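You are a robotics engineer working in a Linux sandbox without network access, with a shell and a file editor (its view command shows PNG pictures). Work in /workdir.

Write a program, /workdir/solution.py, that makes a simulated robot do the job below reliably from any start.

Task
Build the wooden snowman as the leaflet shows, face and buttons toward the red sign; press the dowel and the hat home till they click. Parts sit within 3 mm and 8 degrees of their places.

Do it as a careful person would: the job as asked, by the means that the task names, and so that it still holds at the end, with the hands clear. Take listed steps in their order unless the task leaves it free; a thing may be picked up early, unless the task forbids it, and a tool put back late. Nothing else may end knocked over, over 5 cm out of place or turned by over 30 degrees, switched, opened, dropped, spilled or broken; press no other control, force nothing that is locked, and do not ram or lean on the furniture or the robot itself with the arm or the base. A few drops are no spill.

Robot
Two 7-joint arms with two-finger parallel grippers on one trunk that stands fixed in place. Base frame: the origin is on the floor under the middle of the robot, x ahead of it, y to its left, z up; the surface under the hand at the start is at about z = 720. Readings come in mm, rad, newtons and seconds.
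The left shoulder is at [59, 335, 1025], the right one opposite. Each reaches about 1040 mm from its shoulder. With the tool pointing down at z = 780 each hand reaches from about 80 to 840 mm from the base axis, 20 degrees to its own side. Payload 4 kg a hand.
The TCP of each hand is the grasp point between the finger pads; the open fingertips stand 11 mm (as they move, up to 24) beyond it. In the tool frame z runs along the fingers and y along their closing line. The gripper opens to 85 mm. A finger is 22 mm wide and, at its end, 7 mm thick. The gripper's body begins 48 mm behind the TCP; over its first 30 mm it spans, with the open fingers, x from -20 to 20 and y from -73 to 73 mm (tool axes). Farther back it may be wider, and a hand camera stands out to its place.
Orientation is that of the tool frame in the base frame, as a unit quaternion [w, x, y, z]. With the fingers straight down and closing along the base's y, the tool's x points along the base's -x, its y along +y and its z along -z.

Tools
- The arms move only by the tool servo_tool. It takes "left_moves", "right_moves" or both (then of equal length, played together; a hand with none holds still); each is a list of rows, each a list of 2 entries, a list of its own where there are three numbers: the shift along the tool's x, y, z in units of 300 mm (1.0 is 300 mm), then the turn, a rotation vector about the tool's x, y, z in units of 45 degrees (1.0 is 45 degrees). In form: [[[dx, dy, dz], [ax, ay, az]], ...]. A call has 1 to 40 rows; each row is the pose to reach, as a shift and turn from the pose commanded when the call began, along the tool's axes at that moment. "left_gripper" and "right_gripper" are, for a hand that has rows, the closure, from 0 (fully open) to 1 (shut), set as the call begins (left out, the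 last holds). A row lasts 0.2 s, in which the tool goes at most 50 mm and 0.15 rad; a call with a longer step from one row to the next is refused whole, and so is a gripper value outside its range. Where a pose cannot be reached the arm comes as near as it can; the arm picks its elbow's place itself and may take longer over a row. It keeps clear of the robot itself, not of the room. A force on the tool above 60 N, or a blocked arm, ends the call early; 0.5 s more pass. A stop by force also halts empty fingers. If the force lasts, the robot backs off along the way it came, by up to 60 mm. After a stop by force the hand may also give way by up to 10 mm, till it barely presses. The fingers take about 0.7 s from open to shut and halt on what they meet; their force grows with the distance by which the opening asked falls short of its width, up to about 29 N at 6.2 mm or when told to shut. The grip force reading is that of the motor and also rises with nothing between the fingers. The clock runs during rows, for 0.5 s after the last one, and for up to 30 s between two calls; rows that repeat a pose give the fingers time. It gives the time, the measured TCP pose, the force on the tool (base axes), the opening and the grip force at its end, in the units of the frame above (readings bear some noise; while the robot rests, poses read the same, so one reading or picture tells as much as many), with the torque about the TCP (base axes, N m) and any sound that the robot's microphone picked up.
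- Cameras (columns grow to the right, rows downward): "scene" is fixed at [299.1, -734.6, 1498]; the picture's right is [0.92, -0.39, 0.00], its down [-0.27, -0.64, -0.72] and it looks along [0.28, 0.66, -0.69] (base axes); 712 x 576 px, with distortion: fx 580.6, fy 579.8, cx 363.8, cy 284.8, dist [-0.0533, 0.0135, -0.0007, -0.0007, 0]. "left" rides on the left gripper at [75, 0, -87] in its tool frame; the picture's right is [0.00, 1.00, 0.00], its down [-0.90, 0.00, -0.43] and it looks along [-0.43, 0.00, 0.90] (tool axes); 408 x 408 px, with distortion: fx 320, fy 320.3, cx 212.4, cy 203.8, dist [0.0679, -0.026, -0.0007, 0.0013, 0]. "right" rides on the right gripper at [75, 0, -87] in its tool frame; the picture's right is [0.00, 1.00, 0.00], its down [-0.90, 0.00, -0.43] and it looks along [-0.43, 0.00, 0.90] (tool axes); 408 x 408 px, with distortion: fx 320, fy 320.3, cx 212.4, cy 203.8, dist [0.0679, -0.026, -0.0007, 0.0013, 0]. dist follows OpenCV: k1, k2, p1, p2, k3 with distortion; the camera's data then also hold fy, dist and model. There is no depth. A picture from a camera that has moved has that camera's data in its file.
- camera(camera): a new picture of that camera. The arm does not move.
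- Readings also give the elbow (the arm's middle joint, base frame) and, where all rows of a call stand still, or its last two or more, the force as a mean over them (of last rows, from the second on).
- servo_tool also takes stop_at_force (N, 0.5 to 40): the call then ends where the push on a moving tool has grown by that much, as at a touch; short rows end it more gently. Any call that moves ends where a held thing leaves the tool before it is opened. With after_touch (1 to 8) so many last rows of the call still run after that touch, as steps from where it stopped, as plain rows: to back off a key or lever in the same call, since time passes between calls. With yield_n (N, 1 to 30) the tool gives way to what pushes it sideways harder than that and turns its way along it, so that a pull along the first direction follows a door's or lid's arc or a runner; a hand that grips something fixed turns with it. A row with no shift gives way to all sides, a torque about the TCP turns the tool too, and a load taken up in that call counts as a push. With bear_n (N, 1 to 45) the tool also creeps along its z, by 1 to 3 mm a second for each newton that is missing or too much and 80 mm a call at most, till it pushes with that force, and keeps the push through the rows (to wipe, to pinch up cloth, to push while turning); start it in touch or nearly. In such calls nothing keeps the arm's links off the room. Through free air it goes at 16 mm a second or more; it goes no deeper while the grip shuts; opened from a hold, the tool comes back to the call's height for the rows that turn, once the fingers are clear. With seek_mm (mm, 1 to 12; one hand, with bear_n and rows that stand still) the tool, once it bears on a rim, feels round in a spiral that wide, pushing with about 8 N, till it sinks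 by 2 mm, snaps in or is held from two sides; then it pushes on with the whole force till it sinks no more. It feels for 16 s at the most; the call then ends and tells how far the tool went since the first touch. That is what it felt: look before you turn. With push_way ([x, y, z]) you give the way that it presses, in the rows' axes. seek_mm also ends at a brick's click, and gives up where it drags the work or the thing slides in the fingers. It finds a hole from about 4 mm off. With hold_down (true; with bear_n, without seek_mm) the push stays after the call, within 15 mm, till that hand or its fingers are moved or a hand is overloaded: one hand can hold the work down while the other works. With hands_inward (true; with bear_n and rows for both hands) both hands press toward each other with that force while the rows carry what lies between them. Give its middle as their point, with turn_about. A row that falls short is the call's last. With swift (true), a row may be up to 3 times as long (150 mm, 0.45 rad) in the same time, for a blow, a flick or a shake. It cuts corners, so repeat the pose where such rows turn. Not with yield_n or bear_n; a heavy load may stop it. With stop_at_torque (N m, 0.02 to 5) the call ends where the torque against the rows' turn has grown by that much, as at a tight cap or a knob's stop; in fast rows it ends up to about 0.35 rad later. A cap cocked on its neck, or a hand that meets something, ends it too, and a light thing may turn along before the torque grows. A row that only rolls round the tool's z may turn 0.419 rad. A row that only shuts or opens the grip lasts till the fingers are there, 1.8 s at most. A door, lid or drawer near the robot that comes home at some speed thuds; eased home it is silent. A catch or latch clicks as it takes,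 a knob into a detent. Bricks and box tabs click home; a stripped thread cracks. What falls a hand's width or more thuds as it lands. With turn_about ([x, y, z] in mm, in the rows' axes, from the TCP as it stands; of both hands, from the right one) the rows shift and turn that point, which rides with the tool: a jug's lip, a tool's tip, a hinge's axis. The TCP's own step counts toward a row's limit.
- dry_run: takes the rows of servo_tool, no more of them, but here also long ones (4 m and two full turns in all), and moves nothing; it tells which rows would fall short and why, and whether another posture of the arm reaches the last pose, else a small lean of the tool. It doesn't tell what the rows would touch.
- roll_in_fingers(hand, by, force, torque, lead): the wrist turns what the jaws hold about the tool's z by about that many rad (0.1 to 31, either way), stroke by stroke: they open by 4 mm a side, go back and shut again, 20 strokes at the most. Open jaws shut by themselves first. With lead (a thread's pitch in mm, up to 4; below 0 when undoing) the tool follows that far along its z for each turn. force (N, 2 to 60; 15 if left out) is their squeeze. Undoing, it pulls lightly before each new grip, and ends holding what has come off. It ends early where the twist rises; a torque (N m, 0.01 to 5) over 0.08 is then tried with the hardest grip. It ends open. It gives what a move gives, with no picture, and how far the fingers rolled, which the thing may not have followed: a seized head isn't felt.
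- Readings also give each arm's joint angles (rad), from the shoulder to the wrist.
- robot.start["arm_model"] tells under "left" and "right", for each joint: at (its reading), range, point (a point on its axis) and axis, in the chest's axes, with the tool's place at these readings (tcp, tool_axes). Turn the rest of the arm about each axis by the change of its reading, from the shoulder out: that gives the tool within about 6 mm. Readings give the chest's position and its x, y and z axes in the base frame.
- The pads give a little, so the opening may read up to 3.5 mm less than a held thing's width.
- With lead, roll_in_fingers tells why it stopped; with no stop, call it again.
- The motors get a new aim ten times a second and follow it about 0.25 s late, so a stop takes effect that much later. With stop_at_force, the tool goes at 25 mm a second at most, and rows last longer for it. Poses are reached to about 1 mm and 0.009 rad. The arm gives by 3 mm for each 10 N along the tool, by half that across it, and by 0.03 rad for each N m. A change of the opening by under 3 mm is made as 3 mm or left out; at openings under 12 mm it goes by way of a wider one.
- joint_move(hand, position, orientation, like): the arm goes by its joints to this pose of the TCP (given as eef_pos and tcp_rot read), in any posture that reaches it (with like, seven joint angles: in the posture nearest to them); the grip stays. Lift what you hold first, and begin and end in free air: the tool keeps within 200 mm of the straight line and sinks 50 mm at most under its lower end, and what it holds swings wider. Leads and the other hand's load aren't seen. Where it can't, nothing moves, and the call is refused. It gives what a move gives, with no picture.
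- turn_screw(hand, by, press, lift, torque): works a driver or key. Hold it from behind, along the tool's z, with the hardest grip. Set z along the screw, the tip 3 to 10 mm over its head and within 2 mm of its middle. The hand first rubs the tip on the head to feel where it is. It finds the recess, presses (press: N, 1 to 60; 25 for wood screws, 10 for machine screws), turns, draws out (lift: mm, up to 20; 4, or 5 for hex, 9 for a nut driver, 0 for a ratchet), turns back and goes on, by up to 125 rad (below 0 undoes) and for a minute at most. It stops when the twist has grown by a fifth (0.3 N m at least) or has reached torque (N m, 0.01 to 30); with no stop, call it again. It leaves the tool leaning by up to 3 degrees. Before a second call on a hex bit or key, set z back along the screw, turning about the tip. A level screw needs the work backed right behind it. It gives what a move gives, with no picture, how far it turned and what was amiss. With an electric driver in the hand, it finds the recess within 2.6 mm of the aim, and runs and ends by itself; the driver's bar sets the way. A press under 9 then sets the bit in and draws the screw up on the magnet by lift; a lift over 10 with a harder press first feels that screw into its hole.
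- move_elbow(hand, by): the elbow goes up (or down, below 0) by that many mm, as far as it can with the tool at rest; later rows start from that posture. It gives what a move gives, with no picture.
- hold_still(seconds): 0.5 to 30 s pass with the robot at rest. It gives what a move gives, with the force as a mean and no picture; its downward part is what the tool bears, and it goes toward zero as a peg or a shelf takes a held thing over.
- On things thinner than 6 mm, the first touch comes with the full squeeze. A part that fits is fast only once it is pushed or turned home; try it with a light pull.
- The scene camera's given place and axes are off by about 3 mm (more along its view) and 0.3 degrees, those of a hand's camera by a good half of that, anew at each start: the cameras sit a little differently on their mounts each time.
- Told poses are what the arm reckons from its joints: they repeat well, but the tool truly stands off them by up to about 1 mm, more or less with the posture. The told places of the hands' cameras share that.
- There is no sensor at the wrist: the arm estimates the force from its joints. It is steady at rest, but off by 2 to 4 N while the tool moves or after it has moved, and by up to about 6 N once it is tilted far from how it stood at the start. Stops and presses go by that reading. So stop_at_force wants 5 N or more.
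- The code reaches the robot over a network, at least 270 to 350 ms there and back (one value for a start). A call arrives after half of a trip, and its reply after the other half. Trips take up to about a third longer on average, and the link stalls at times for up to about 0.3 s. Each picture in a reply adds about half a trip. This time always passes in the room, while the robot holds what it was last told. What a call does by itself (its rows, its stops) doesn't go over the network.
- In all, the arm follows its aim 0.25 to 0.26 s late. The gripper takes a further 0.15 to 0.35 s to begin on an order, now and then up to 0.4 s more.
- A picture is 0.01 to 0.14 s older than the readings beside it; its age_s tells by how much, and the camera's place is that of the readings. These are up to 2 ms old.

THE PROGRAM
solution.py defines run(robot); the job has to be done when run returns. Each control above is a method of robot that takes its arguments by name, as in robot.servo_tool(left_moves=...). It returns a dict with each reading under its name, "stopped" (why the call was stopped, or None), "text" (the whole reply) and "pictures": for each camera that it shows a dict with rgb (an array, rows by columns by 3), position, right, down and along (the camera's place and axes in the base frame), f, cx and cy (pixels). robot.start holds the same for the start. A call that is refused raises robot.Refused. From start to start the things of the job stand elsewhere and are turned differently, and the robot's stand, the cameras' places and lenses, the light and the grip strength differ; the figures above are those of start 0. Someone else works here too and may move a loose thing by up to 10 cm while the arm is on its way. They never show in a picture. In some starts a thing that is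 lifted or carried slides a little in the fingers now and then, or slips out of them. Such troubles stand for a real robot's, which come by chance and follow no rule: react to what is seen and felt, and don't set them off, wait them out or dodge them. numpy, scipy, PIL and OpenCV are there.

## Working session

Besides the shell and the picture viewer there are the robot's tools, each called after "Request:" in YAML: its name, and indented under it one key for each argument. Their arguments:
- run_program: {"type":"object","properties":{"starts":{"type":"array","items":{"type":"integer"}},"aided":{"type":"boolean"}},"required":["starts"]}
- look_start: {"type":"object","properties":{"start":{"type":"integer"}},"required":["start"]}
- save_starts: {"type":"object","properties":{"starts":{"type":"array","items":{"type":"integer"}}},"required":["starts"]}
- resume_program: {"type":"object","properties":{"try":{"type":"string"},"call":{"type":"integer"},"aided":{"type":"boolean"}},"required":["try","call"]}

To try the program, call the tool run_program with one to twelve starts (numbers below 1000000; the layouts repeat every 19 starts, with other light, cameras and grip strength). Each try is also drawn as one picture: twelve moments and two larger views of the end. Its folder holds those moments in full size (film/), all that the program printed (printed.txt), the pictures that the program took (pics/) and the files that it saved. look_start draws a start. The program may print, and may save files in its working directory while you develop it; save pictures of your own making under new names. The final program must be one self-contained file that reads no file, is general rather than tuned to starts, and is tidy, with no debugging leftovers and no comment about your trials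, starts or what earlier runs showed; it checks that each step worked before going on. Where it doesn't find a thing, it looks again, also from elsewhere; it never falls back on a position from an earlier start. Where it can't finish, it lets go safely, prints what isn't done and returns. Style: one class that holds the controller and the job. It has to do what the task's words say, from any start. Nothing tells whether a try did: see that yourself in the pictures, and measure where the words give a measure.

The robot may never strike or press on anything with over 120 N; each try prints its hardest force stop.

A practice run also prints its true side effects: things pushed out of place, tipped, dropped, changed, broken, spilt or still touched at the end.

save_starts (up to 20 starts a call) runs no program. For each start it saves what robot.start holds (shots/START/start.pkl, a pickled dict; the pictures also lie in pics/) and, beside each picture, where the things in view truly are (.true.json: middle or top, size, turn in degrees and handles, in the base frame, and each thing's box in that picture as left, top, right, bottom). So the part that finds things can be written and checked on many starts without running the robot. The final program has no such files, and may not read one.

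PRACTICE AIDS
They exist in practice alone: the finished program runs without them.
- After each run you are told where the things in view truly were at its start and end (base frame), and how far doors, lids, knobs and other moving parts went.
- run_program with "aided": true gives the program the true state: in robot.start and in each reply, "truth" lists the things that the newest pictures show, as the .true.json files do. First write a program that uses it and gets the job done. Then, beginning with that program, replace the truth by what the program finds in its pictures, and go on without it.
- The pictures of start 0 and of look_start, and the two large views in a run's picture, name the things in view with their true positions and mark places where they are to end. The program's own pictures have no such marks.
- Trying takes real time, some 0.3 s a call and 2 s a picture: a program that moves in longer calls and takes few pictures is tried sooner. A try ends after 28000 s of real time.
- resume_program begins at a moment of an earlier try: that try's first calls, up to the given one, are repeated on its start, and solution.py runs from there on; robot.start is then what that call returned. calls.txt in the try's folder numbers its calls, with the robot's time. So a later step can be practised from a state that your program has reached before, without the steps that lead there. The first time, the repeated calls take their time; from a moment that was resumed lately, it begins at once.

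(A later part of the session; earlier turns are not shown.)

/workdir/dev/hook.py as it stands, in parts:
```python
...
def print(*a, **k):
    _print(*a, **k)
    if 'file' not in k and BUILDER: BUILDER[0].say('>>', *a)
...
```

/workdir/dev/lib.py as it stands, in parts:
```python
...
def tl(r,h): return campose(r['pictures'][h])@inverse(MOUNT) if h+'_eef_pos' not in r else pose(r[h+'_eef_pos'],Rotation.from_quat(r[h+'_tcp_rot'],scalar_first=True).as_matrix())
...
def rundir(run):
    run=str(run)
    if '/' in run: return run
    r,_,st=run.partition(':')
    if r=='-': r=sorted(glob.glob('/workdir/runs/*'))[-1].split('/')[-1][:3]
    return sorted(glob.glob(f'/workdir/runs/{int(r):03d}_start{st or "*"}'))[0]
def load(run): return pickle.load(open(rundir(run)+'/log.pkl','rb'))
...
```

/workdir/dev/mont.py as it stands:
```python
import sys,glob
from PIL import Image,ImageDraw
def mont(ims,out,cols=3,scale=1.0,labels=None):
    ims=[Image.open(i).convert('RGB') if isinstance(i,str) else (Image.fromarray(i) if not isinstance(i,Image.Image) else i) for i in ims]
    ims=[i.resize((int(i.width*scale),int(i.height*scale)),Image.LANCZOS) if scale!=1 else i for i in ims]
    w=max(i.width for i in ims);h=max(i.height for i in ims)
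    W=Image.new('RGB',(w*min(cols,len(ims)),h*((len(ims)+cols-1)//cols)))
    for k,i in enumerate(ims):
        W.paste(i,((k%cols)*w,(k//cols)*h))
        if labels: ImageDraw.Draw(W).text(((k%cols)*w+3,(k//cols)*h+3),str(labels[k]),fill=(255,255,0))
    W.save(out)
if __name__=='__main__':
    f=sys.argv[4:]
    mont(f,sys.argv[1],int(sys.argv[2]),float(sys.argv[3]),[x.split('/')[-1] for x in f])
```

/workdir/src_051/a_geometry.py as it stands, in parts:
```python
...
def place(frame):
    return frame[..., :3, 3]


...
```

```bash
cd /workdir; cat src/e_motion.py; cat dev/calls.py; sed -n 228,242p runs/051_start206/calls.txt | cut -c1-400
```

```text
# ---------------------------------------------------------------- the robot and its job

HIGH, SWING_HEIGHT = 970.0, 1060.0
TRIES = 12
JOINT_STIFFNESS = 1.0e6


class SnowmanBuilder:
    """Controls both arms and builds the snowman step by step, checking each step by eye or by feel."""

    def __init__(self, robot):
        self.robot = robot
        self.readings = dict(robot.start)
        chest = pose(robot.start['chest position'], np.array(robot.start['chest axes']).T)
        self.arms = {hand: arm_of(robot.start['arm_model'][hand], chest) for hand in HANDS}
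        self.aim = {hand: self.tool(hand) for hand in HANDS}
        self.slack = dict(self.aim)
        self.mount = {hand: MOUNT for hand in HANDS}
        self.gains = {hand: balance(robot.start['pictures'][hand]['rgb'], None) for hand in HANDS}
        self.held = {hand: None for hand in HANDS}
        self.where = {}
        self.rests = {}
        self.board = None
        self.leaflet = None
        self.calibrated = set()
        self.built = set()
        self.home = set()
        self.tried = []
        self.prodded = set()
        self.handled = []

    # ------------------------------------------------------------ readings

    def tool(self, hand):
        rotation = Rotation.from_quat(np.roll(self.readings[hand + '_tcp_rot'], -1))
        return pose(self.readings[hand + '_eef_pos'], rotation.as_matrix())

    def joints(self, hand):
        return np.array(self.readings[hand + '_joint angles'])

    def opening(self, hand):
        return min(self.readings[hand + '_gripper_width'], FULL_OPENING)

    def force(self, hand):
        return np.array(self.readings[hand + '_ft_force'])

    def note(self, reply):
        """Takes in a reply with its sounds, and raises if a hand has lost what it held."""
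        self.readings.update(reply)
        for sound in re.findall('snap|click|pop', ' '.join(re.findall('heard:.*', reply['text']))):
            if sound == 'pop':
                self.home.discard('crown' if 'crown' in self.home else 'dowel')
            else:
                self.home.add('crown' if 'dowel' in self.home else 'dowel')
        for hand, load in self.held.items():
            if load and self.opening(hand) < 0.5 * load.width:
                self.held[hand], self.aim[hand] = None, self.tool(hand)
                raise RuntimeError(f'the {load.name} slipped out of the fingers')

    def picture(self, hand):
        picture = self.robot.camera(camera=hand)['pictures'][hand]
        self.gains[hand] = balance(picture['rgb'], self.gains[hand])
        return make_view(picture, hand, self.tool(hand), self.mount[hand], self.opening(hand), self.gains[hand])

    # ------------------------------------------------------------ room to move

    def gaps(self, points, ignore=()):
        """How far each point is from the nearest known thing on the table."""
        gap = np.full(points.shape[:-1], 1e3)
        things = {**{name: (PARTS[name], frame) for name, frame in self.where.items()}, **self.rests}
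        for name, (part, frame) in things.items():
            if name not in ignore:
                gap = np.minimum(gap, distance_from(part, frame, points) + 2 * part.soft)
        if self.leaflet is not None:
            ahead, aside, up = np.moveaxis((points - place(self.leaflet)) @ self.leaflet[:3, :3], -1, 0)
            beyond_edge = np.maximum(abs(aside) - 230, up - 330)
            gap = np.minimum(gap, np.hypot(np.maximum(-ahead, 0), np.maximum(beyond_edge, 0)))
        return gap

    def hand_balls(self, hand, opening=None):
        balls = gripper_balls(self.opening(hand) if opening is None else opening)
        if self.held[hand] is None:
            return balls
        return np.vstack([balls, balls_of(PARTS[self.held[hand].name], self.held[hand].grip)])

    def clearance(self, hand, joints, opening=None, ignore=()):
        """The least gap in each posture between an arm and the things, the table or the other arm."""
        points, radii = arm_balls(self.arms[hand], joints, self.hand_balls(hand, opening))
        gap = self.gaps(points, ignore) - radii
        gap = np.minimum(gap, points[..., 2] - radii - np.where(radii < 4, TABLE - 3, BOARD))
        if 'other arm' not in ignore:
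            other = OTHER[hand]
            others, sizes = arm_balls(self.arms[other], self.joints(other), self.hand_balls(other))
            gap = np.minimum(gap, (norm(points[..., None, :] - others) - sizes).min(-1) - radii - 15)
        return gap.min(-1)

    # ------------------------------------------------------------ moving

    def servo(self, hand, path, opening=None, **options):
        """Sends the tool through these poses; tells whether it was let go all the way."""
        while path:
            base = inverse(self.aim[hand])
            steps = list(itertools.takewhile(lambda step: norm(turn_of(step)) < 165, (base @ p for p in path[:40])))
            options[hand + '_moves'] = [[(place(s) / 300).tolist(), (turn_of(s) / 45).tolist()] for s in steps]
            if opening is not None:
                options[hand + '_gripper'] = float(np.clip(1 - opening / FULL_OPENING, 0, 1))
            reply = self.robot.servo_tool(**options)
            self.note(reply)
            if reply['stopped'] or 'short' in reply['text']:
                self.aim[hand] = self.tool(hand)
                if not (self.held[hand] and 'left the tool' in str(reply['stopped'])):
                    return False
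                offsets = inverse(self.aim[hand]) @ np.array(path[:len(steps)])
                path = path[(norm(place(offsets)) + 5 * norm(turn_of(offsets))).argmin():]
            else:
                self.aim[hand], path = path[len(steps) - 1], path[len(steps):]
        return True

    def move(self, hand, goal, step=20, opening=None, rest=1, **options):
        return self.servo(hand, line(self.aim[hand], goal, step) + [goal] * rest, opening, **options)

    def pace(self, hand):
        """The length of a row through free air."""
        return 30 if self.held[hand] else 45

    def set_opening(self, hand, opening):
        for _ in range(3):
            if self.servo(hand, [self.aim[hand]] * 2, opening):
                break

    def ready_fingers(self, hand, opening):
        """Opens or shuts empty fingers, after drawing them back from what they would touch."""
        widths = np.linspace(self.opening(hand), opening, 5)
        if min(self.clearance(hand, self.joints(hand), width) for width in widths) < 5:
            self.move(hand, self.aim[hand] @ pose(-Z * 50))
        self.set_opening(hand, opening)

    def give(self, hand, way):
        """How the tool shifts and turns for each newton that pushes it along a direction."""
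        jac = jacobian(*forward(self.arms[hand], self.joints(hand)), 1)
        change, fingers = jac @ jac[:3].T @ way / JOINT_STIFFNESS, self.tool(hand)[:3, 2]
        return np.r_[change[:3] + 0.15 * (way + fingers * (fingers @ way)), np.degrees(change[3:])]

    def push(self, hand, goal, way, limit, point=np.zeros(3), step=2.5, stay=False):
        """Moves along a direction to a pose in short steps, till a click or a force limit in N, and stays or eases off.

        A point of the tool is steered along its line against the arm's give. Tells how far short it ends."""
        def miss():
            return place(goal @ pose(point)) - place(self.tool(hand) @ pose(point))
        home, give, left = set(self.home), self.give(hand, way), miss() @ way
        soft = give[:3] @ way
        free_trim = place(self.aim[hand] @ pose(point)) - place(self.tool(hand) @ pose(point))
        load_trim, lag, blocked, going = np.zeros(3), 0.0, 0.0, True

        def aim(short, lag):
            at = moved(goal, free_trim + load_trim * lag - way * short)
            return nudged(at, give * lag / soft, np.eye(3))
        for _ in range(60):
            if left < 0.4 or lag > limit * soft or self.home > home or not going:
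                break
            stride = min(step, left + 0.3)
            depth, short = left - stride - lag, left - stride * (1 - blocked)
            going = self.move(hand, aim(short, short - depth), step=step + 2)
            before, left = left, miss() @ way
            lag, blocked = left - depth, np.clip(1.3 - 1.6 * (before - left) / stride, 0, 1)
            if lag < 3:
                free_trim = free_trim + 0.4 * (miss() - way * left)
            else:
                load_trim = load_trim + 0.4 * (miss() - way * left) / lag
        self.slack[hand] = aim(left, 0) if lag > 1.5 and going else self.aim[hand]
        if lag > 1.5 and going and not stay:
            self.move(hand, self.slack[hand], step=8)
        return left

    def way_up(self, hand, start, posture, height, is_free):
        """A free way from a pose up to a height, and its postures; None if the arm has none."""
        arm = self.arms[hand]
        inward = unit((arm.points[1] - place(start)) * [1, 1, 0])
        shapes = (height, 0), (height - 50, 120), (0, 120), (0, 220)
        for retreat, (knee, back) in itertools.product((0, 60, 140), shapes):
            clear = start @ pose(-Z * retreat)
            corners = [start, clear, raised(clear, knee), moved(raised(clear, height), inward * back)]
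            path = [start] + [at for one, other in zip(corners, corners[1:]) if (one != other).any()
                              for at in line(one, other, self.pace(hand))]
            joints = followed(arm, posture, path)
            if joints is not None and is_free(joints):
                return path, joints
        return None

    def routes(self, hand, goal, posture, is_free):
        """Ways to a pose, the lowest first; each is a list of legs (by joints or not, poses, postures)."""
        arm, start = self.arms[hand], self.aim[hand]
        for height in (0, max(place(start)[2], place(goal)[2]) + 40, HIGH, SWING_HEIGHT):
            ends = [self.way_up(hand, *end, height, is_free) for end in ((start, self.joints(hand)), (goal, posture))]
            if None in ends:
                continue
            (rise, risen), (sink, sunk) = ends[0], (part[::-1] for part in ends[1])
            for laps in (0, 1, -1):
                path = line(rise[-1], sink[0], self.pace(hand), laps) + sink[1:]
                crossed = followed(arm, risen[-1], path) if len(path) < 70 else None
                if crossed is not None:
                    yield [(False, rise[1:] + path, np.vstack([risen, crossed]))]
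            if height == SWING_HEIGHT:
                yield [(False, rise, risen), (True, sink[:1], sunk[:1]), (False, sink, sunk)]

    def go(self, hand, goal, opening=None, may_park=True, may_swing=True):
        """Brings the tool to a pose by a way that touches nothing; tells whether it got there."""
        if opening is not None and abs(opening - self.opening(hand)) > 5:
            self.ready_fingers(hand, opening)
        self.relax(hand)
        arm = self.arms[hand]
        (easy,), (room,) = postures(arm, [goal])
        at_ends = min(self.clearance(hand, easy, opening, ('other arm',)),
                      self.clearance(hand, self.joints(hand), opening))
        needed = min(12, 0.7 * at_ends, at_ends - 1.5)

        def is_free(joints):
            return self.clearance(hand, np.vstack([joints, (joints[1:] + joints[:-1]) / 2]), opening).min() >= needed
        best = None
        for legs in self.routes(hand, goal, easy, is_free):
            if not all(is_free(leg[2]) for leg in legs) or len(legs) > 1 and not may_swing:
                continue
            joints = np.vstack([leg[2] for leg in legs])
            rooms = joint_room(arm, joints)
            strain = max(0, abs(joints[-1] - easy)[:4].max() - 0.3) + 3 * max(0, min(room, 0.3) - rooms[-1]) \
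                + 5 * max(0, min(rooms[0], room, 0.2) - 0.03 - rooms.min())
            cost = len(joints) + 100 * strain + 30 * len(legs)
            if best is None or cost < best[0]:
                best = cost, legs
            if strain == 0 and len(joints) < 45:
                break
        if best is None:
            return may_park and self.park(OTHER[hand]) and self.go(hand, goal, opening, False)
        for by_joints, path, joints in best[1]:
            if by_joints and not self.swing_over(hand, path[0], joints[-1]):
                return self.go(hand, goal, opening, may_park, False)
            if not by_joints and not self.servo(hand, path + [path[-1]], opening):
                return False
        return True

    def relax(self, hand):
        """Turns joints that stand at their limits away from them, where there is room for that."""
        arm, joints = self.arms[hand], self.joints(hand)
        if joint_room(arm, joints) < 0.06:
            low, high = arm.limits[:, 0] + [0.25, 0.25, 0.25, 0.55, 0.25, 0.25, 0.25], arm.limits[:, 1] - 0.25
            way = np.linspace(joints, np.clip(joints, low, high), 8)
            gaps, frames = self.clearance(hand, way), forward(arm, way)[0]
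            if gaps.min() > min(5, gaps[0] - 1):
                self.servo(hand, list(self.aim[hand] @ inverse(frames[0]) @ frames))

    def swing_over(self, hand, goal, posture):
        """Moves an arm by its joints into another posture; tells whether it could."""
        orientation = np.roll(Rotation.from_matrix(goal[:3, :3]).as_quat(), 1)
        try:
            reply = self.robot.joint_move(hand=hand, position=place(goal).tolist(), orientation=orientation.tolist(),
                                          like=posture.tolist())
        except self.robot.Refused:
            return False
        self.note(reply)
        self.aim[hand] = self.tool(hand) if reply['stopped'] else goal
        return not reply['stopped']

    def park(self, hand):
        """Takes an empty hand out of the other one's way; tells whether it moved."""
        spot = np.array([430, SIDE[hand] * 430, HIGH + 30])
        if self.held[hand] or norm(place(self.aim[hand]) - spot) < 60:
            return False
        return self.go_to_best(hand, [(tool(spot, azimuth), 0) for azimuth in range(0, 360, 30)], may_park=False)

    def go_to_best(self, hand, choices, opening=None, margin=12, may_park=True):
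        """Goes to the best of several (pose, cost) that is in reach and clear; tells whether there was one."""
        if not choices:
            return False
        joints, room = postures(self.arms[hand], [goal for goal, _ in choices])
        costs = [cost for _, cost in choices] + 8 * abs(joints - self.joints(hand)).sum(-1) + cramp(room)
        idle = ('other arm',) if may_park and not self.held[OTHER[hand]] else ()
        usable = (room > 0.12) & (self.clearance(hand, joints, opening, idle) > margin)
        order = [i for i in np.argsort(costs) if usable[i]]
        return any(self.go(hand, choices[i][0], opening, may_park) for i in order[:8])

    def nearest_to(self, point, choices, opening, margin=12, hands=HANDS):
        """Brings the nearest empty hand that can to the best of several (pose, cost), and tells which it is."""
        for hand in sorted(hands, key=lambda side: norm(self.arms[side].points[1] - point)):
            if not self.held[hand] and self.go_to_best(hand, choices, opening, margin):
                return hand
        raise LookupError('no hand can get there')
# calls.py run first last hand
exec(open('/workdir/dev/lib.py').read())
C=pickle.load(open(rundir(sys.argv[1])+'/calls.pkl','rb')); lo,hi=int(sys.argv[2]),int(sys.argv[3])
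for n,name,k,aim,fn,r in C:
    if lo<=n<=hi and name!='camera':
        h='left' if 'left_moves' in k or k.get('hand')=='left' else 'right'
        T=tl(r|{'pictures':{}},h)
        print(n,fn[:8],h[0],k.get(h+'_moves'),f"{r['clock']:.0f}",'at',place(T).round(1),'rot',turn_of(T@inverse(aim[h])).round(1),'prevaim-at',(place(aim[h])-place(T)).round(1),'F',np.array(r[h+'_ft_force']),'w',r[h+'_gripper_width'],r[h+'_finger_force'])
228 487.8 s servo_tool
229 488.2 s camera
230 491.5 s servo_tool
231 491.8 s camera
232 495.4 s servo_tool
233 497.1 s servo_tool
234 502.5 s servo_tool
235 502.8 s camera
236 504.9 s servo_tool
237 506.2 s servo_tool
238 507.7 s servo_tool
239 509.5 s servo_tool
240 511.2 s servo_tool
241 516.6 s servo_tool
242 518.0 s servo_tool
```

```bash
cd /workdir; cat dev/lib.py | head -60; cat dev/hook.py; cat dev/x2.py; cat dev/build.sh; ls runs | grep -E "^04[4-9]" | tr '\n' ' '; ls -d src*
```

```text
import pickle,glob,sys,time,json
for _f in sorted(glob.glob('/workdir/src/[a-d]_*.py')): exec(compile(open(_f).read(),_f,'exec'))
sys.path.insert(0,'/workdir/dev')
from mont import mont
np.set_printoptions(suppress=True,linewidth=200,precision=2)
def campose(p): return pose(p['position'],Rotation.from_matrix(np.column_stack([p['right'],p['down'],p['along']])).as_matrix())
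def tl(r,h): return campose(r['pictures'][h])@inverse(MOUNT) if h+'_eef_pos' not in r else pose(r[h+'_eef_pos'],Rotation.from_quat(r[h+'_tcp_rot'],scalar_first=True).as_matrix())
def oldviews(run):
    return {t:make_view(r['pictures'][c],c,tl(r,c),MOUNT,r.get(c+'_gripper_width',85),np.ones(3)) for t,c,r in pickle.load(open(glob.glob(f'/workdir/runs/{run}*')[0]+'/log.pkl','rb')) if c!='scene'}
def overlay(view,items,size=380,zoom=None,showfree=False):
    """items: (part,frame)"""
    P=[project(view,carried(T,outline(p,T,view)[0])) for p,T in items]
    A=np.concatenate(P); H,W=view.free.shape; A=A[(A>0).all(1)&(A<W).all(1)]
    if not len(A): A=np.array([[0,0],[W,H]])
    c=(A.min(0)+A.max(0))/2; z=zoom or size/(np.ptp(A,axis=0).max()+24)
    M=np.array([[z,0,size/2-z*c[0]],[0,z,size/2-z*c[1]]])
    src=view.image*(1 if not showfree else (0.6+0.4*view.free[...,None]))
    im=cv2.warpAffine(np.clip(src,0,255).astype(np.uint8),M,(size,size),flags=cv2.INTER_CUBIC)
    for p in P:
        for u in p@M[:,:2].T+M[:,2]: cv2.circle(im,tuple(int(x) for x in (u*16).round()),14,(0,255,0),-1,cv2.LINE_AA,4)
    return im
def rundir(run):
    run=str(run)
    if '/' in run: return run
    r,_,st=run.partition(':')
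    if r=='-': r=sorted(glob.glob('/workdir/runs/*'))[-1].split('/')[-1][:3]
    return sorted(glob.glob(f'/workdir/runs/{int(r):03d}_start{st or "*"}'))[0]
def load(run): return pickle.load(open(rundir(run)+'/log.pkl','rb'))
def mkview(e,mount=None):
    g=balance(e['pic']['rgb'],e['gains'])
    return make_view(e['pic'],e['hand'],e['tool'],e['mount'] if mount is None else mount,e['opening'],g)
def u8(a): return np.clip(a,0,255).astype(np.uint8)
NAMES={'large ball':'large ball','buttoned ball':'buttoned ball','felt scarf':'scarf','snowman head':'head','hat brim':'brim','carrot nose':'nose','long dowel':'dowel','hat crown':'crown','log stand':'stand'}
def truth_poses(truth):
    out={}
    for t in truth:
        c=np.array(t['centre'],float); n=NAMES.get(t['name'])
        if t['name']=='twig arm': n='left twig' if t['yaw']>0 else 'right twig'
        if n is None: continue
        T=pose(c)@turn(Z*(t['yaw']-90))
        if t['tilt']>170: T=T@turn(X*180)
        if n in('nose','left twig','right twig'): T=along(c,heading(t['yaw']),Z)
        if n=='stand': T[2,3]-=7; out['sign']=T@SIGN_AT
        if n=='brim': T[2,3]+=.5
        if n=='scarf': T=T@pose((4.5,2.5,0))
        out[n]=T
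    return out
RUNS=['8:0']+[f'9:{k}' for k in (2,3,5,7,8,9,11,12,15,16,17)]
def alltruth(L):
    o={}
    for e in L: o={**truth_poses(e['truth']),**o}
    return o
def builder(run, step='end'):
    exec(''.join(open(f).read() for f in sorted(glob.glob('/workdir/src/[e-y]_*.py'))), globals())
    n,blob=pickle.load(open(rundir(run)+'/states.pkl','rb'))[step]
    b=SnowmanBuilder.__new__(SnowmanBuilder); vars(b).update(pickle.loads(blob)); [vars(p).setdefault("wide_from",-p.half) for p,_ in b.rests.values()]; b.trace=lambda *a,**k:None; b.built=set(b.built); vars(b).setdefault('tried',[]); vars(b).setdefault('home',vars(b).get('snapped'))
    return b
def at_call(run, n, step='end'):
    """an offline builder as it stood after call n (things as at the last picture before it)"""
    b=builder(run, step)


# ================= DEV HOOK =================
import pickle, time, traceback, sys
np.set_printoptions(suppress=True, linewidth=200, precision=2)
class Spy:
    def __init__(s, robot):
        s._r = robot; s.start = robot.start; s.Refused = robot.Refused; s.n = 0; s.truth = robot.start.get('truth'); s.pic = None; s.calls = []
    def __getattr__(s, name):
        f = getattr(s._r, name)
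        def g(**k):
            s.n += 1
            try: r = f(**k)
            except s.Refused as e:
                print('   REFUSED', name, str(e)[:200]); raise
            if 'truth' in r and name == 'camera': s.truth = r['truth']
            if name == 'camera': s.pic = r['pictures'][k['camera']]
            else:
                extra = [l for l in r['text'].split('\n') if 'short' in l or not l.startswith(('left', 'right', 'chest', 'clock', 'stopped', 'truth'))]
                if extra or r['stopped']: BUILDER[0].say('   CALL', name, r['stopped'], [e[:200] for e in extra])
            s.calls.append((s.n, name, {a: (len(b) if a.endswith('moves') else b) for a, b in k.items()}, BUILDER[0].aim.copy(), sys._getframe(3).f_code.co_name, {a: b for a, b in r.items() if a not in ('pictures', 'text', 'truth')}))
            return r
        return g
TRUE={'large ball':'large ball','buttoned ball':'buttoned ball','scarf':'felt scarf','head':'snowman head','brim':'hat brim','nose':'carrot nose','dowel':'long dowel','crown':'hat crown','stand':'log stand','left twig':'twig arm','right twig':'twig arm'}
class Dev(SnowmanBuilder):
    def __init__(s, robot):
        s.log = []; s.tag = ''; s.out = open('trace.txt', 'w'); s.states = {}
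        super().__init__(robot)
    def say(s, *a):
        print(f"[{s.robot.n} {s.readings['clock']:.0f}s]", *a, file=s.out, flush=True)
    def picture(s, hand):
        v = super().picture(hand)
        f = sys._getframe(1); tag = s.tag or (f.f_back if f.f_code.co_name == 'look' else f).f_code.co_name
        s.log.append(dict(tag=tag, n=s.robot.n, hand=hand, pic=s.robot.pic, tool=v.tool, mount=s.mount[hand], opening=s.opening(hand), gains=s.gains[hand], truth=s.robot.truth, where=dict(s.where), built=list(s.built), held={h: l and dict(vars(l)) for h, l in s.held.items()}, joints=s.joints(hand), fits=[]))
        v.log = s.log[-1]
        return v
    def true(s, name):
        return [t for t in (s.robot.truth or []) if name in t['name']]
    def trace(s, name, frame, share, lead, views, model=None):
        views[-1].log['fits'].append((name, frame, share, vars(model) if model else None))
        T = sorted(s.true(TRUE[name]), key=lambda t: norm(np.array(t['centre']) - place(frame)))
        tr = ''
        if T:
            t = T[0]; c = np.array(t['centre'], float) - (Z * 7 if name == 'stand' else 0)
            yaw = bearing(frame[:3, 2]) if name in PLUGGED else bearing(frame[:3, 0]) + 90
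            tr = f"err {(place(frame) - c).round(1)} yaw {wrapped(yaw - t['yaw']):.1f} truetilt {t['tilt']}"
        s.say(sys._getframe(1).f_code.co_name, name, views[-1].hand[0], len(views), place(frame).round(1), f"az {bearing(frame[:3, 0]):.1f} tilt {math.degrees(math.acos(np.clip(frame[2, 2], -1, 1))):.1f} share {share:.2f} lead {lead:.1f}", tr)
    def trace_push(s, name, short):
        s.say('  pushed', name, f'short {short:.1f} clicks {len(s.home)}')
    def trace_plan(s, name, p):
        d = lambda T: f"az {bearing(T[:3, 2]):.0f} tilt {math.degrees(math.acos(np.clip(-T[2, 2], -1, 1))):.0f} camaz {bearing(T[:3, 0]):.0f}"
        s.say('PLAN', name, p.hand, f'cost {p.cost:.0f}', 'pick', d(s.where[name] @ inverse(p.grip)), 'put', d(p.target @ inverse(p.grip)), place(p.target).round(), f'yaw {bearing(p.target[:3, 0]):.0f}', 'grip', place(p.grip).round(1))
    def do_step(s, name):
        s.states[name + "'" * sum(k.rstrip("'") == name for k in s.states)] = (s.robot.n, pickle.dumps({k: v for k, v in vars(s).items() if k not in ('robot', 'log', 'out', 'states', 'tag')}))
        s.say('=== STEP', name)
        ok = super().do_step(name)
        s.say('=== DONE' if ok else '=== FAILED', name)
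        s.dump()
        return ok
    @contextlib.contextmanager
    def attempt(s, what):
        with super().attempt(what):
            try: yield
            except RuntimeError: raise
            except LookupError as e:
                if type(e) is not LookupError: s.say('>> BUG', traceback.format_exc())
                else: s.say('   at', [f.name for f in traceback.extract_tb(e.__traceback__)][1:])
                raise
            except Exception:
                s.say('>> BUG', traceback.format_exc()); raise
    def dump(s):
        s.states['end'] = (s.robot.n, pickle.dumps({k: v for k, v in vars(s).items() if k not in ('robot', 'log', 'out', 'states', 'tag')}))
        pickle.dump(s.log, open('log.pkl', 'wb')); pickle.dump(s.robot.calls, open('calls.pkl', 'wb')); pickle.dump(s.states, open('states.pkl', 'wb'))
_print = print
def print(*a, **k):
    _print(*a, **k)
    if 'file' not in k and BUILDER: BUILDER[0].say('>>', *a)
BUILDER = []
def make(robot, state=None):
    if state is None: b = Dev(Spy(robot))
    else:
        import base64
        b = Dev.__new__(Dev); b.robot = Spy(robot); b.log = []; b.tag = ''; b.out = open('trace.txt', 'w'); b.states = {}
        vars(b).update(pickle.loads(base64.b64decode(state)))
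        b.built = set(b.built); vars(b).setdefault('home', vars(b).get('snapped')); vars(b).setdefault('tried', []); vars(b).setdefault('prodded', set()); vars(b).__setitem__('handled', b.handled if isinstance(vars(b).get('handled'), list) else ['x']); [vars(p).setdefault('wide_from', -p.half) for p, _ in b.rests.values()]
    BUILDER[:] = [b]
    return b
TRIES = 7
def run(robot):
    b = make(robot)
    try:
        b.build()
    finally:
        b.dump()
#!/bin/bash
# build.sh            -> final program ; build.sh X.py -> dev program
cd /workdir
if [ -z "$1" ]; then cat src/*.py | grep -v "^ *self\.trace" > solution.py; else cat $(ls src/*.py | grep -v z_run) dev/hook.py "$@" > solution.py; fi
python -c "import ast;ast.parse(open('solution.py').read())" && wc -l solution.py
044_start25 045_start25 046_start39 046_start40 046_start41 046_start42 046_start43 046_start44 046_start45 046_start46 046_start47 046_start48 046_start49 046_start50 047_start51 047_start52 047_start53 047_start54 047_start55 047_start56 047_start57 047_start65 047_start66 047_start68 047_start72 047_start73 048_start52 049_start52 src
src_046
src_047
src_051
```

```bash
cd /workdir; cat > dev/scarfgrips.py <<'E'
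exec(open('/workdir/dev/lib.py').read())
import os
for d in sorted(glob.glob('/workdir/runs/0*')):
    if int(d.split('/')[-1][:3])<int(sys.argv[1]) or not os.path.exists(d+'/calls.pkl'): continue
    C=pickle.load(open(d+'/calls.pkl','rb'))
    for i,(n,name,k,aim,fn,r) in enumerate(C):
        for h in ('left','right'):
            g=k.get(h+'_gripper')
            if g is not None and fn=='set_opening' and 28<85*(1-g)<38.5 and k.get(h+'_moves')==2:
                T=tl(r|{'pictures':{}},h)
                if place(T)[2]>760: continue
                seq=[]
                for c in C[i:i+14]:
                    if c[1]!='camera': seq.append(f"{c[5][h+'_gripper_width']:.1f}/{c[5][h+'_finger_force']:.1f}"+('!' if c[5]['stopped'] else '')+('J' if c[1]=='joint_move' else ''))
                print(d.split('/')[-1],n,h[0],f'ask {85*(1-g):.1f} z {place(T)[2]:.1f} tilt {math.degrees(math.acos(-T[2,2])):.0f}',' '.join(seq[:8]))
E
python dev/scarfgrips.py 36; diff <(sed -n '/def scarf/,/return/p' src_047/b_parts.py) <(sed -n '/def scarf/,/return/p' src/b_parts.py); diff <(sed -n '/def scarf/,/return/p' src_046/b_parts.py) <(sed -n '/def scarf/,/return/p' src/b_parts.py)
```

```text
2c2
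<     ring = lathe(*[(4 * math.sin(a), 20 * math.cos(a)) for a in np.linspace(-1.3, 1.3, 11)])
---
>     ring = lathe(*[(4 * math.sin(a), 16 + 4 * math.cos(a)) for a in np.linspace(-1.5, 1.5, 11)])
2c2
<     ring = lathe(*[(4 * math.sin(a), 20 * math.cos(a)) for a in np.linspace(-1.3, 1.3, 11)])
---
>     ring = lathe(*[(4 * math.sin(a), 16 + 4 * math.cos(a)) for a in np.linspace(-1.5, 1.5, 11)])
```

```bash
cd /workdir; python - <<'E'
exec(open('/workdir/dev/lib.py').read())
C=pickle.load(open(rundir('46:39')+'/calls.pkl','rb'))
for n,name,k,aim,fn,r in C:
    for h in ('left','right'):
        g=k.get(h+'_gripper')
        if g is not None and 25<85*(1-g)<40: print(n,fn,k,r[h+'_gripper_width'],r[h+'_finger_force'],r[h+'_eef_pos'])
E
```

```text
158 grip {'left_moves': 2, 'left_gripper': 0.5823529411764705} 36.3 1.8 [668.8, 301.7, 749.7]
159 grip {'left_moves': 2, 'left_gripper': 0.5823529411764705} 36.3 1.5 [668.7, 301.8, 749.7]
```

```bash
cd /workdir; sed -i "s/fn=='set_opening'/fn=='grip'/" dev/scarfgrips.py; python dev/scarfgrips.py 30
```

```text
039_start19 232 l ask 35.5 z 749.0 tilt 0 34.9/2.4 34.9/2.1 34.9/1.8 34.9/2.2 34.9/2.3 34.9/2.0 34.9/1.7 34.9/1.8
039_start20 175 l ask 35.5 z 749.8 tilt 0 36.0/2.0 36.0/1.2 36.0/1.4 36.0/1.8 36.0/1.5 36.0/1.4 36.0/1.7 36.0/1.1
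039_start22 178 r ask 35.5 z 751.2 tilt 15 36.1/1.7 36.1/1.7 36.1/2.0 36.1/1.5 35.6/1.7 35.6/2.0 35.6/1.5 36.1/1.2
039_start22 202 r ask 35.5 z 749.8 tilt 0 35.6/1.6 36.1/1.9 36.1/1.4 36.1/1.6 36.1/1.8 36.1/1.9 36.1/1.9 36.1/1.7
039_start24 191 l ask 35.5 z 749.6 tilt 0 35.5/1.4 35.5/2.2 35.5/1.4 35.5/1.6 35.5/1.6 35.5/1.7 35.5/1.7 35.5/2.0
039_start27 169 l ask 35.5 z 750.5 tilt 5 35.6/1.8 36.0/1.3 35.6/1.2 35.6/1.4 35.6/1.4 35.6/1.5 35.6/1.3 35.6/2.1
039_start34 174 r ask 35.5 z 748.5 tilt 15 35.5/0.8 35.5/1.4 35.5/1.4 35.5/1.4 35.5/1.5 35.5/0.9 35.5/1.5 35.5/1.7
041_start21 176 l ask 35.5 z 749.8 tilt 0 36.0/1.3 36.0/1.8 36.0/1.5 36.0/1.3 36.0/1.3J 35.6/1.4 35.6/1.3 35.6/1.3
041_start23 173 l ask 35.5 z 751.0 tilt 15 45.5/0.0! 56.0/0.0 56.0/0.1 56.0/0.1 84.8/0.0 84.8/0.1 56.0/0.1 56.0/0.1
041_start23 187 l ask 35.5 z 751.1 tilt 15 36.5/1.8! 36.5/1.2 36.5/1.5 36.5/1.5 36.5/1.2 36.5/1.2 36.5/0.9 36.5/1.7
041_start25 182 l ask 35.5 z 749.9 tilt 1 35.5/2.4 35.5/1.9 35.5/1.6 35.5/1.9 35.5/2.2 35.5/1.5 35.5/1.8 35.5/1.8
041_start26 169 l ask 35.5 z 748.6 tilt 0 36.7/2.6! 36.4/0.8 36.4/1.8 36.4/0.8 36.4/0.6 36.4/1.5 36.4/1.4 36.4/1.0
041_start28 179 l ask 35.5 z 749.6 tilt 5 36.0/1.1! 36.0/1.0 36.0/1.7 36.0/1.1 36.0/1.6 36.0/1.8 36.0/1.3 36.0/1.4
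041_start29 193 l ask 35.5 z 751.0 tilt 10 34.9/2.2 34.9/1.5 34.9/2.1 34.9/1.6 34.9/1.7 34.9/2.2 34.9/1.5 34.9/1.8
041_start30 179 l ask 35.5 z 750.5 tilt 5 36.0/2.0 36.0/1.7 36.0/1.6 36.0/1.9 36.0/1.9 36.0/1.7 36.0/1.6 36.0/1.2
041_start31 175 r ask 35.5 z 749.6 tilt 0 36.0/1.4 36.0/1.2 36.0/0.9 36.0/1.5 36.0/1.3 36.0/1.2 36.0/1.6 36.0/1.6
041_start32 184 l ask 35.5 z 751.8 tilt 15 36.0/1.1 36.0/1.3 36.0/1.5 36.0/1.5 36.0/2.1 36.0/1.3 36.0/1.2 36.0/1.3
041_start33 172 l ask 35.5 z 750.9 tilt 10 36.0/1.5 36.0/2.4 36.0/2.1 36.0/2.1 36.0/2.1 36.0/1.7 36.0/1.7 36.0/1.6
041_start33 220 r ask 35.5 z 751.4 tilt 10 36.0/2.2 36.0/2.2
041_start35 177 r ask 35.5 z 749.3 tilt 15 36.1/2.0 36.1/1.4 36.1/0.9 36.1/0.7 36.1/0.8 36.1/0.8 36.1/1.4 36.1/0.8
041_start36 180 l ask 35.5 z 749.8 tilt 0 34.8/2.4 34.8/2.0 34.8/1.7 34.8/1.7 34.8/1.4 34.8/2.0 34.8/1.7 34.8/1.4
042_start22 182 r ask 35.5 z 752.8 tilt 15 35.6/1.2 35.6/1.2 35.6/1.2 35.6/1.9 35.6/1.6 35.6/1.4 35.6/1.7 35.6/1.6
042_start24 177 l ask 35.5 z 750.0 tilt 0 35.8/1.6 35.8/1.1 35.8/1.6 35.8/1.6 35.8/1.9 35.8/1.6 35.8/1.7 35.8/1.3
042_start25 184 l ask 35.5 z 749.6 tilt 0 36.0/2.2 36.0/2.0 36.0/1.5 36.0/1.5 36.0/1.7 36.0/1.8 36.0/1.5 36.0/1.6
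042_start26 177 l ask 35.5 z 748.9 tilt 0 35.7/1.9 35.7/1.2 35.7/1.7 35.7/1.3 35.7/1.6 35.7/1.8 35.7/1.7 35.7/1.7
042_start27 171 l ask 35.5 z 749.9 tilt 5 36.0/2.2 36.0/1.1 36.0/1.1 36.0/1.6 36.0/1.7 36.0/1.3 36.0/1.4 36.0/1.2
042_start31 174 r ask 35.5 z 749.2 tilt 0 36.0/1.6 36.0/0.9 36.0/1.1 36.0/1.2 36.0/0.9 36.0/1.2 36.0/1.3 36.0/1.1
042_start33 190 l ask 35.5 z 750.9 tilt 10 36.0/2.2 36.0/2.1 36.0/2.4 36.0/1.8 36.0/1.9 36.0/1.2 36.0/1.6 36.0/1.5
042_start34 179 r ask 35.5 z 747.5 tilt 15 35.5/1.9 35.5/1.7 35.5/1.4 35.5/0.9 35.5/1.4 35.5/1.1 35.5/1.5 35.5/0.9
042_start35 192 r ask 35.5 z 749.7 tilt 14 36.3/2.9 36.1/1.3 36.1/1.2 36.1/1.3 36.1/1.2 36.1/1.3 36.1/1.5 36.1/1.0
042_start37 185 r ask 35.5 z 749.7 tilt 0 36.0/1.4 36.0/1.3 36.0/1.5 36.0/1.3 36.0/1.0 36.0/1.3 36.0/1.4 36.0/1.1
042_start38 175 l ask 35.5 z 749.4 tilt 0 36.0/1.2 36.0/1.8 36.0/1.1 36.0/1.2 36.0/0.8 36.0/1.2 36.0/1.3 36.0/1.4
046_start39 158 l ask 35.5 z 749.7 tilt 0 36.3/1.8! 36.3/1.5 36.3/1.3 36.3/1.1 36.3/1.6 36.3/1.7 36.3/1.4 36.3/1.2
046_start39 159 l ask 35.5 z 749.7 tilt 0 36.3/1.5 36.3/1.3 36.3/1.1 36.3/1.6 36.3/1.7 36.3/1.4 36.3/1.2 36.3/0.8
046_start40 186 l ask 35.5 z 749.6 tilt 0 36.0/1.1 36.0/1.5 36.0/1.1 36.0/0.5 36.0/0.9 36.0/1.1 36.0/1.4 36.0/1.5
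046_start41 191 r ask 35.5 z 751.8 tilt 15 36.0/2.4 36.0/2.3 36.0/1.9 36.0/1.9 36.0/2.0 36.0/2.2 36.0/1.4 36.0/1.6
046_start42 188 r ask 35.5 z 752.0 tilt 15 35.9/1.0 35.9/1.8 35.9/1.1 35.9/1.5 35.9/0.8 35.9/1.3 35.9/1.1 35.9/1.2
046_start43 195 l ask 35.5 z 749.3 tilt 0 36.1/1.8 36.1/1.2 36.1/1.4 36.1/1.5 36.1/1.7 36.1/1.5 36.1/1.1 36.1/1.4
046_start44 191 l ask 35.5 z 749.9 tilt 0 36.0/1.4 36.0/1.6 36.0/1.4 36.0/1.8 36.0/1.1 36.0/1.5 36.0/1.6 36.0/1.4
046_start45 203 l ask 35.5 z 749.9 tilt 0 35.7/1.3 35.7/1.5 35.7/1.8 35.7/1.3 35.7/1.1 35.7/0.8 35.7/1.3 35.7/1.4
046_start46 191 l ask 35.5 z 749.4 tilt 0 35.6/1.2 35.6/1.2 35.6/1.8 35.6/1.4 35.6/1.6 35.6/1.7 35.6/1.1 35.6/1.2
046_start47 233 l ask 35.5 z 750.1 tilt 0 36.0/1.6 36.0/1.4 36.0/0.9 36.0/1.3 36.0/1.3 36.0/1.5 36.0/1.1 36.0/0.9
046_start48 190 l ask 35.5 z 751.0 tilt 10 34.0/2.4 34.4/5.2 34.4/2.6! 34.4/2.0 34.4/2.1 34.4/2.2 34.4/1.9 34.4/2.4
046_start50 187 r ask 35.5 z 749.9 tilt 0 35.7/1.4 35.7/2.1 35.7/1.4 35.7/1.6 35.7/1.8 35.7/0.7 35.7/1.6 35.7/1.4
047_start51 191 l ask 35.5 z 752.1 tilt 15 36.0/1.8 36.0/2.1 36.0/2.2 36.0/2.1 36.0/2.3 36.0/1.6 36.0/2.3 36.0/1.5
047_start52 202 l ask 35.5 z 751.1 tilt 10 36.0/1.6! 36.0/1.4 36.0/1.3 35.6/0.8 36.0/1.2 35.6/1.7 36.0/1.6 36.0/1.1
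047_start52 203 l ask 35.5 z 751.1 tilt 10 36.0/1.4 36.0/1.3 35.6/0.8 36.0/1.2 35.6/1.7 36.0/1.6 36.0/1.1 35.6/1.1
047_start53 185 r ask 35.5 z 747.8 tilt 16 35.9/2.7 35.9/1.5 35.9/1.1 35.9/1.6 35.9/1.7 35.9/1.3 35.9/2.0 35.9/1.6
047_start54 186 r ask 35.5 z 748.3 tilt 15 36.5/1.8! 36.5/1.1 36.5/1.2 36.5/0.9 36.5/1.3 36.5/1.6 36.5/1.8 36.5/1.3
047_start54 187 r ask 35.5 z 748.4 tilt 15 36.5/1.1 36.5/1.2 36.5/0.9 36.5/1.3 36.5/1.6 36.5/1.8 36.5/1.3 36.5/1.5
047_start55 191 l ask 35.5 z 750.1 tilt 0 33.9/3.4 33.9/2.8 33.9/2.7 33.9/2.8 33.9/3.0 33.9/3.2 33.9/3.7 33.9/3.0
047_start56 190 r ask 35.5 z 750.0 tilt 0 35.9/2.0 35.9/1.4 35.9/1.4 35.9/1.7 35.9/1.0 35.9/1.6 35.9/1.2 35.9/1.2
047_start57 188 l ask 35.5 z 749.8 tilt 0 34.9/3.2 34.9/2.5 34.9/2.3 34.9/2.4 34.9/2.0 34.9/2.1 34.9/1.8 34.9/2.4
047_start65 190 l ask 35.5 z 750.7 tilt 5 36.0/2.1 36.0/1.5 36.0/1.6 36.0/1.4 36.0/1.3 36.0/1.5 36.0/1.5 36.0/1.1
047_start66 332 l ask 35.5 z 749.4 tilt 0 35.9/2.5 35.6/1.5 35.6/1.7 35.6/1.1 35.6/1.8 35.6/1.4 35.6/1.3 35.6/1.0
047_start68 192 l ask 35.5 z 750.9 tilt 5 30.7/19.2 56.4/0.1 56.4/0.1 56.4/0.1 85.1/0.0 85.1/0.0 85.1/0.1 85.1/0.1
047_start68 213 l ask 35.5 z 749.6 tilt 0 36.0/2.1 36.0/1.2 36.0/1.6 36.0/1.8 36.0/1.8 36.0/2.1 36.0/1.6 36.0/1.1
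047_start72 260 r ask 35.5 z 748.6 tilt 15 36.0/2.2 36.0/1.3 36.0/1.5 36.0/1.8 36.0/1.6 36.0/1.7 36.0/1.6 36.0/1.5
047_start73 195 r ask 35.5 z 748.3 tilt 15 36.1/2.4 36.1/1.1 36.1/1.7 36.1/0.9 36.1/1.0 36.1/2.2 36.1/1.2 36.1/1.9
```

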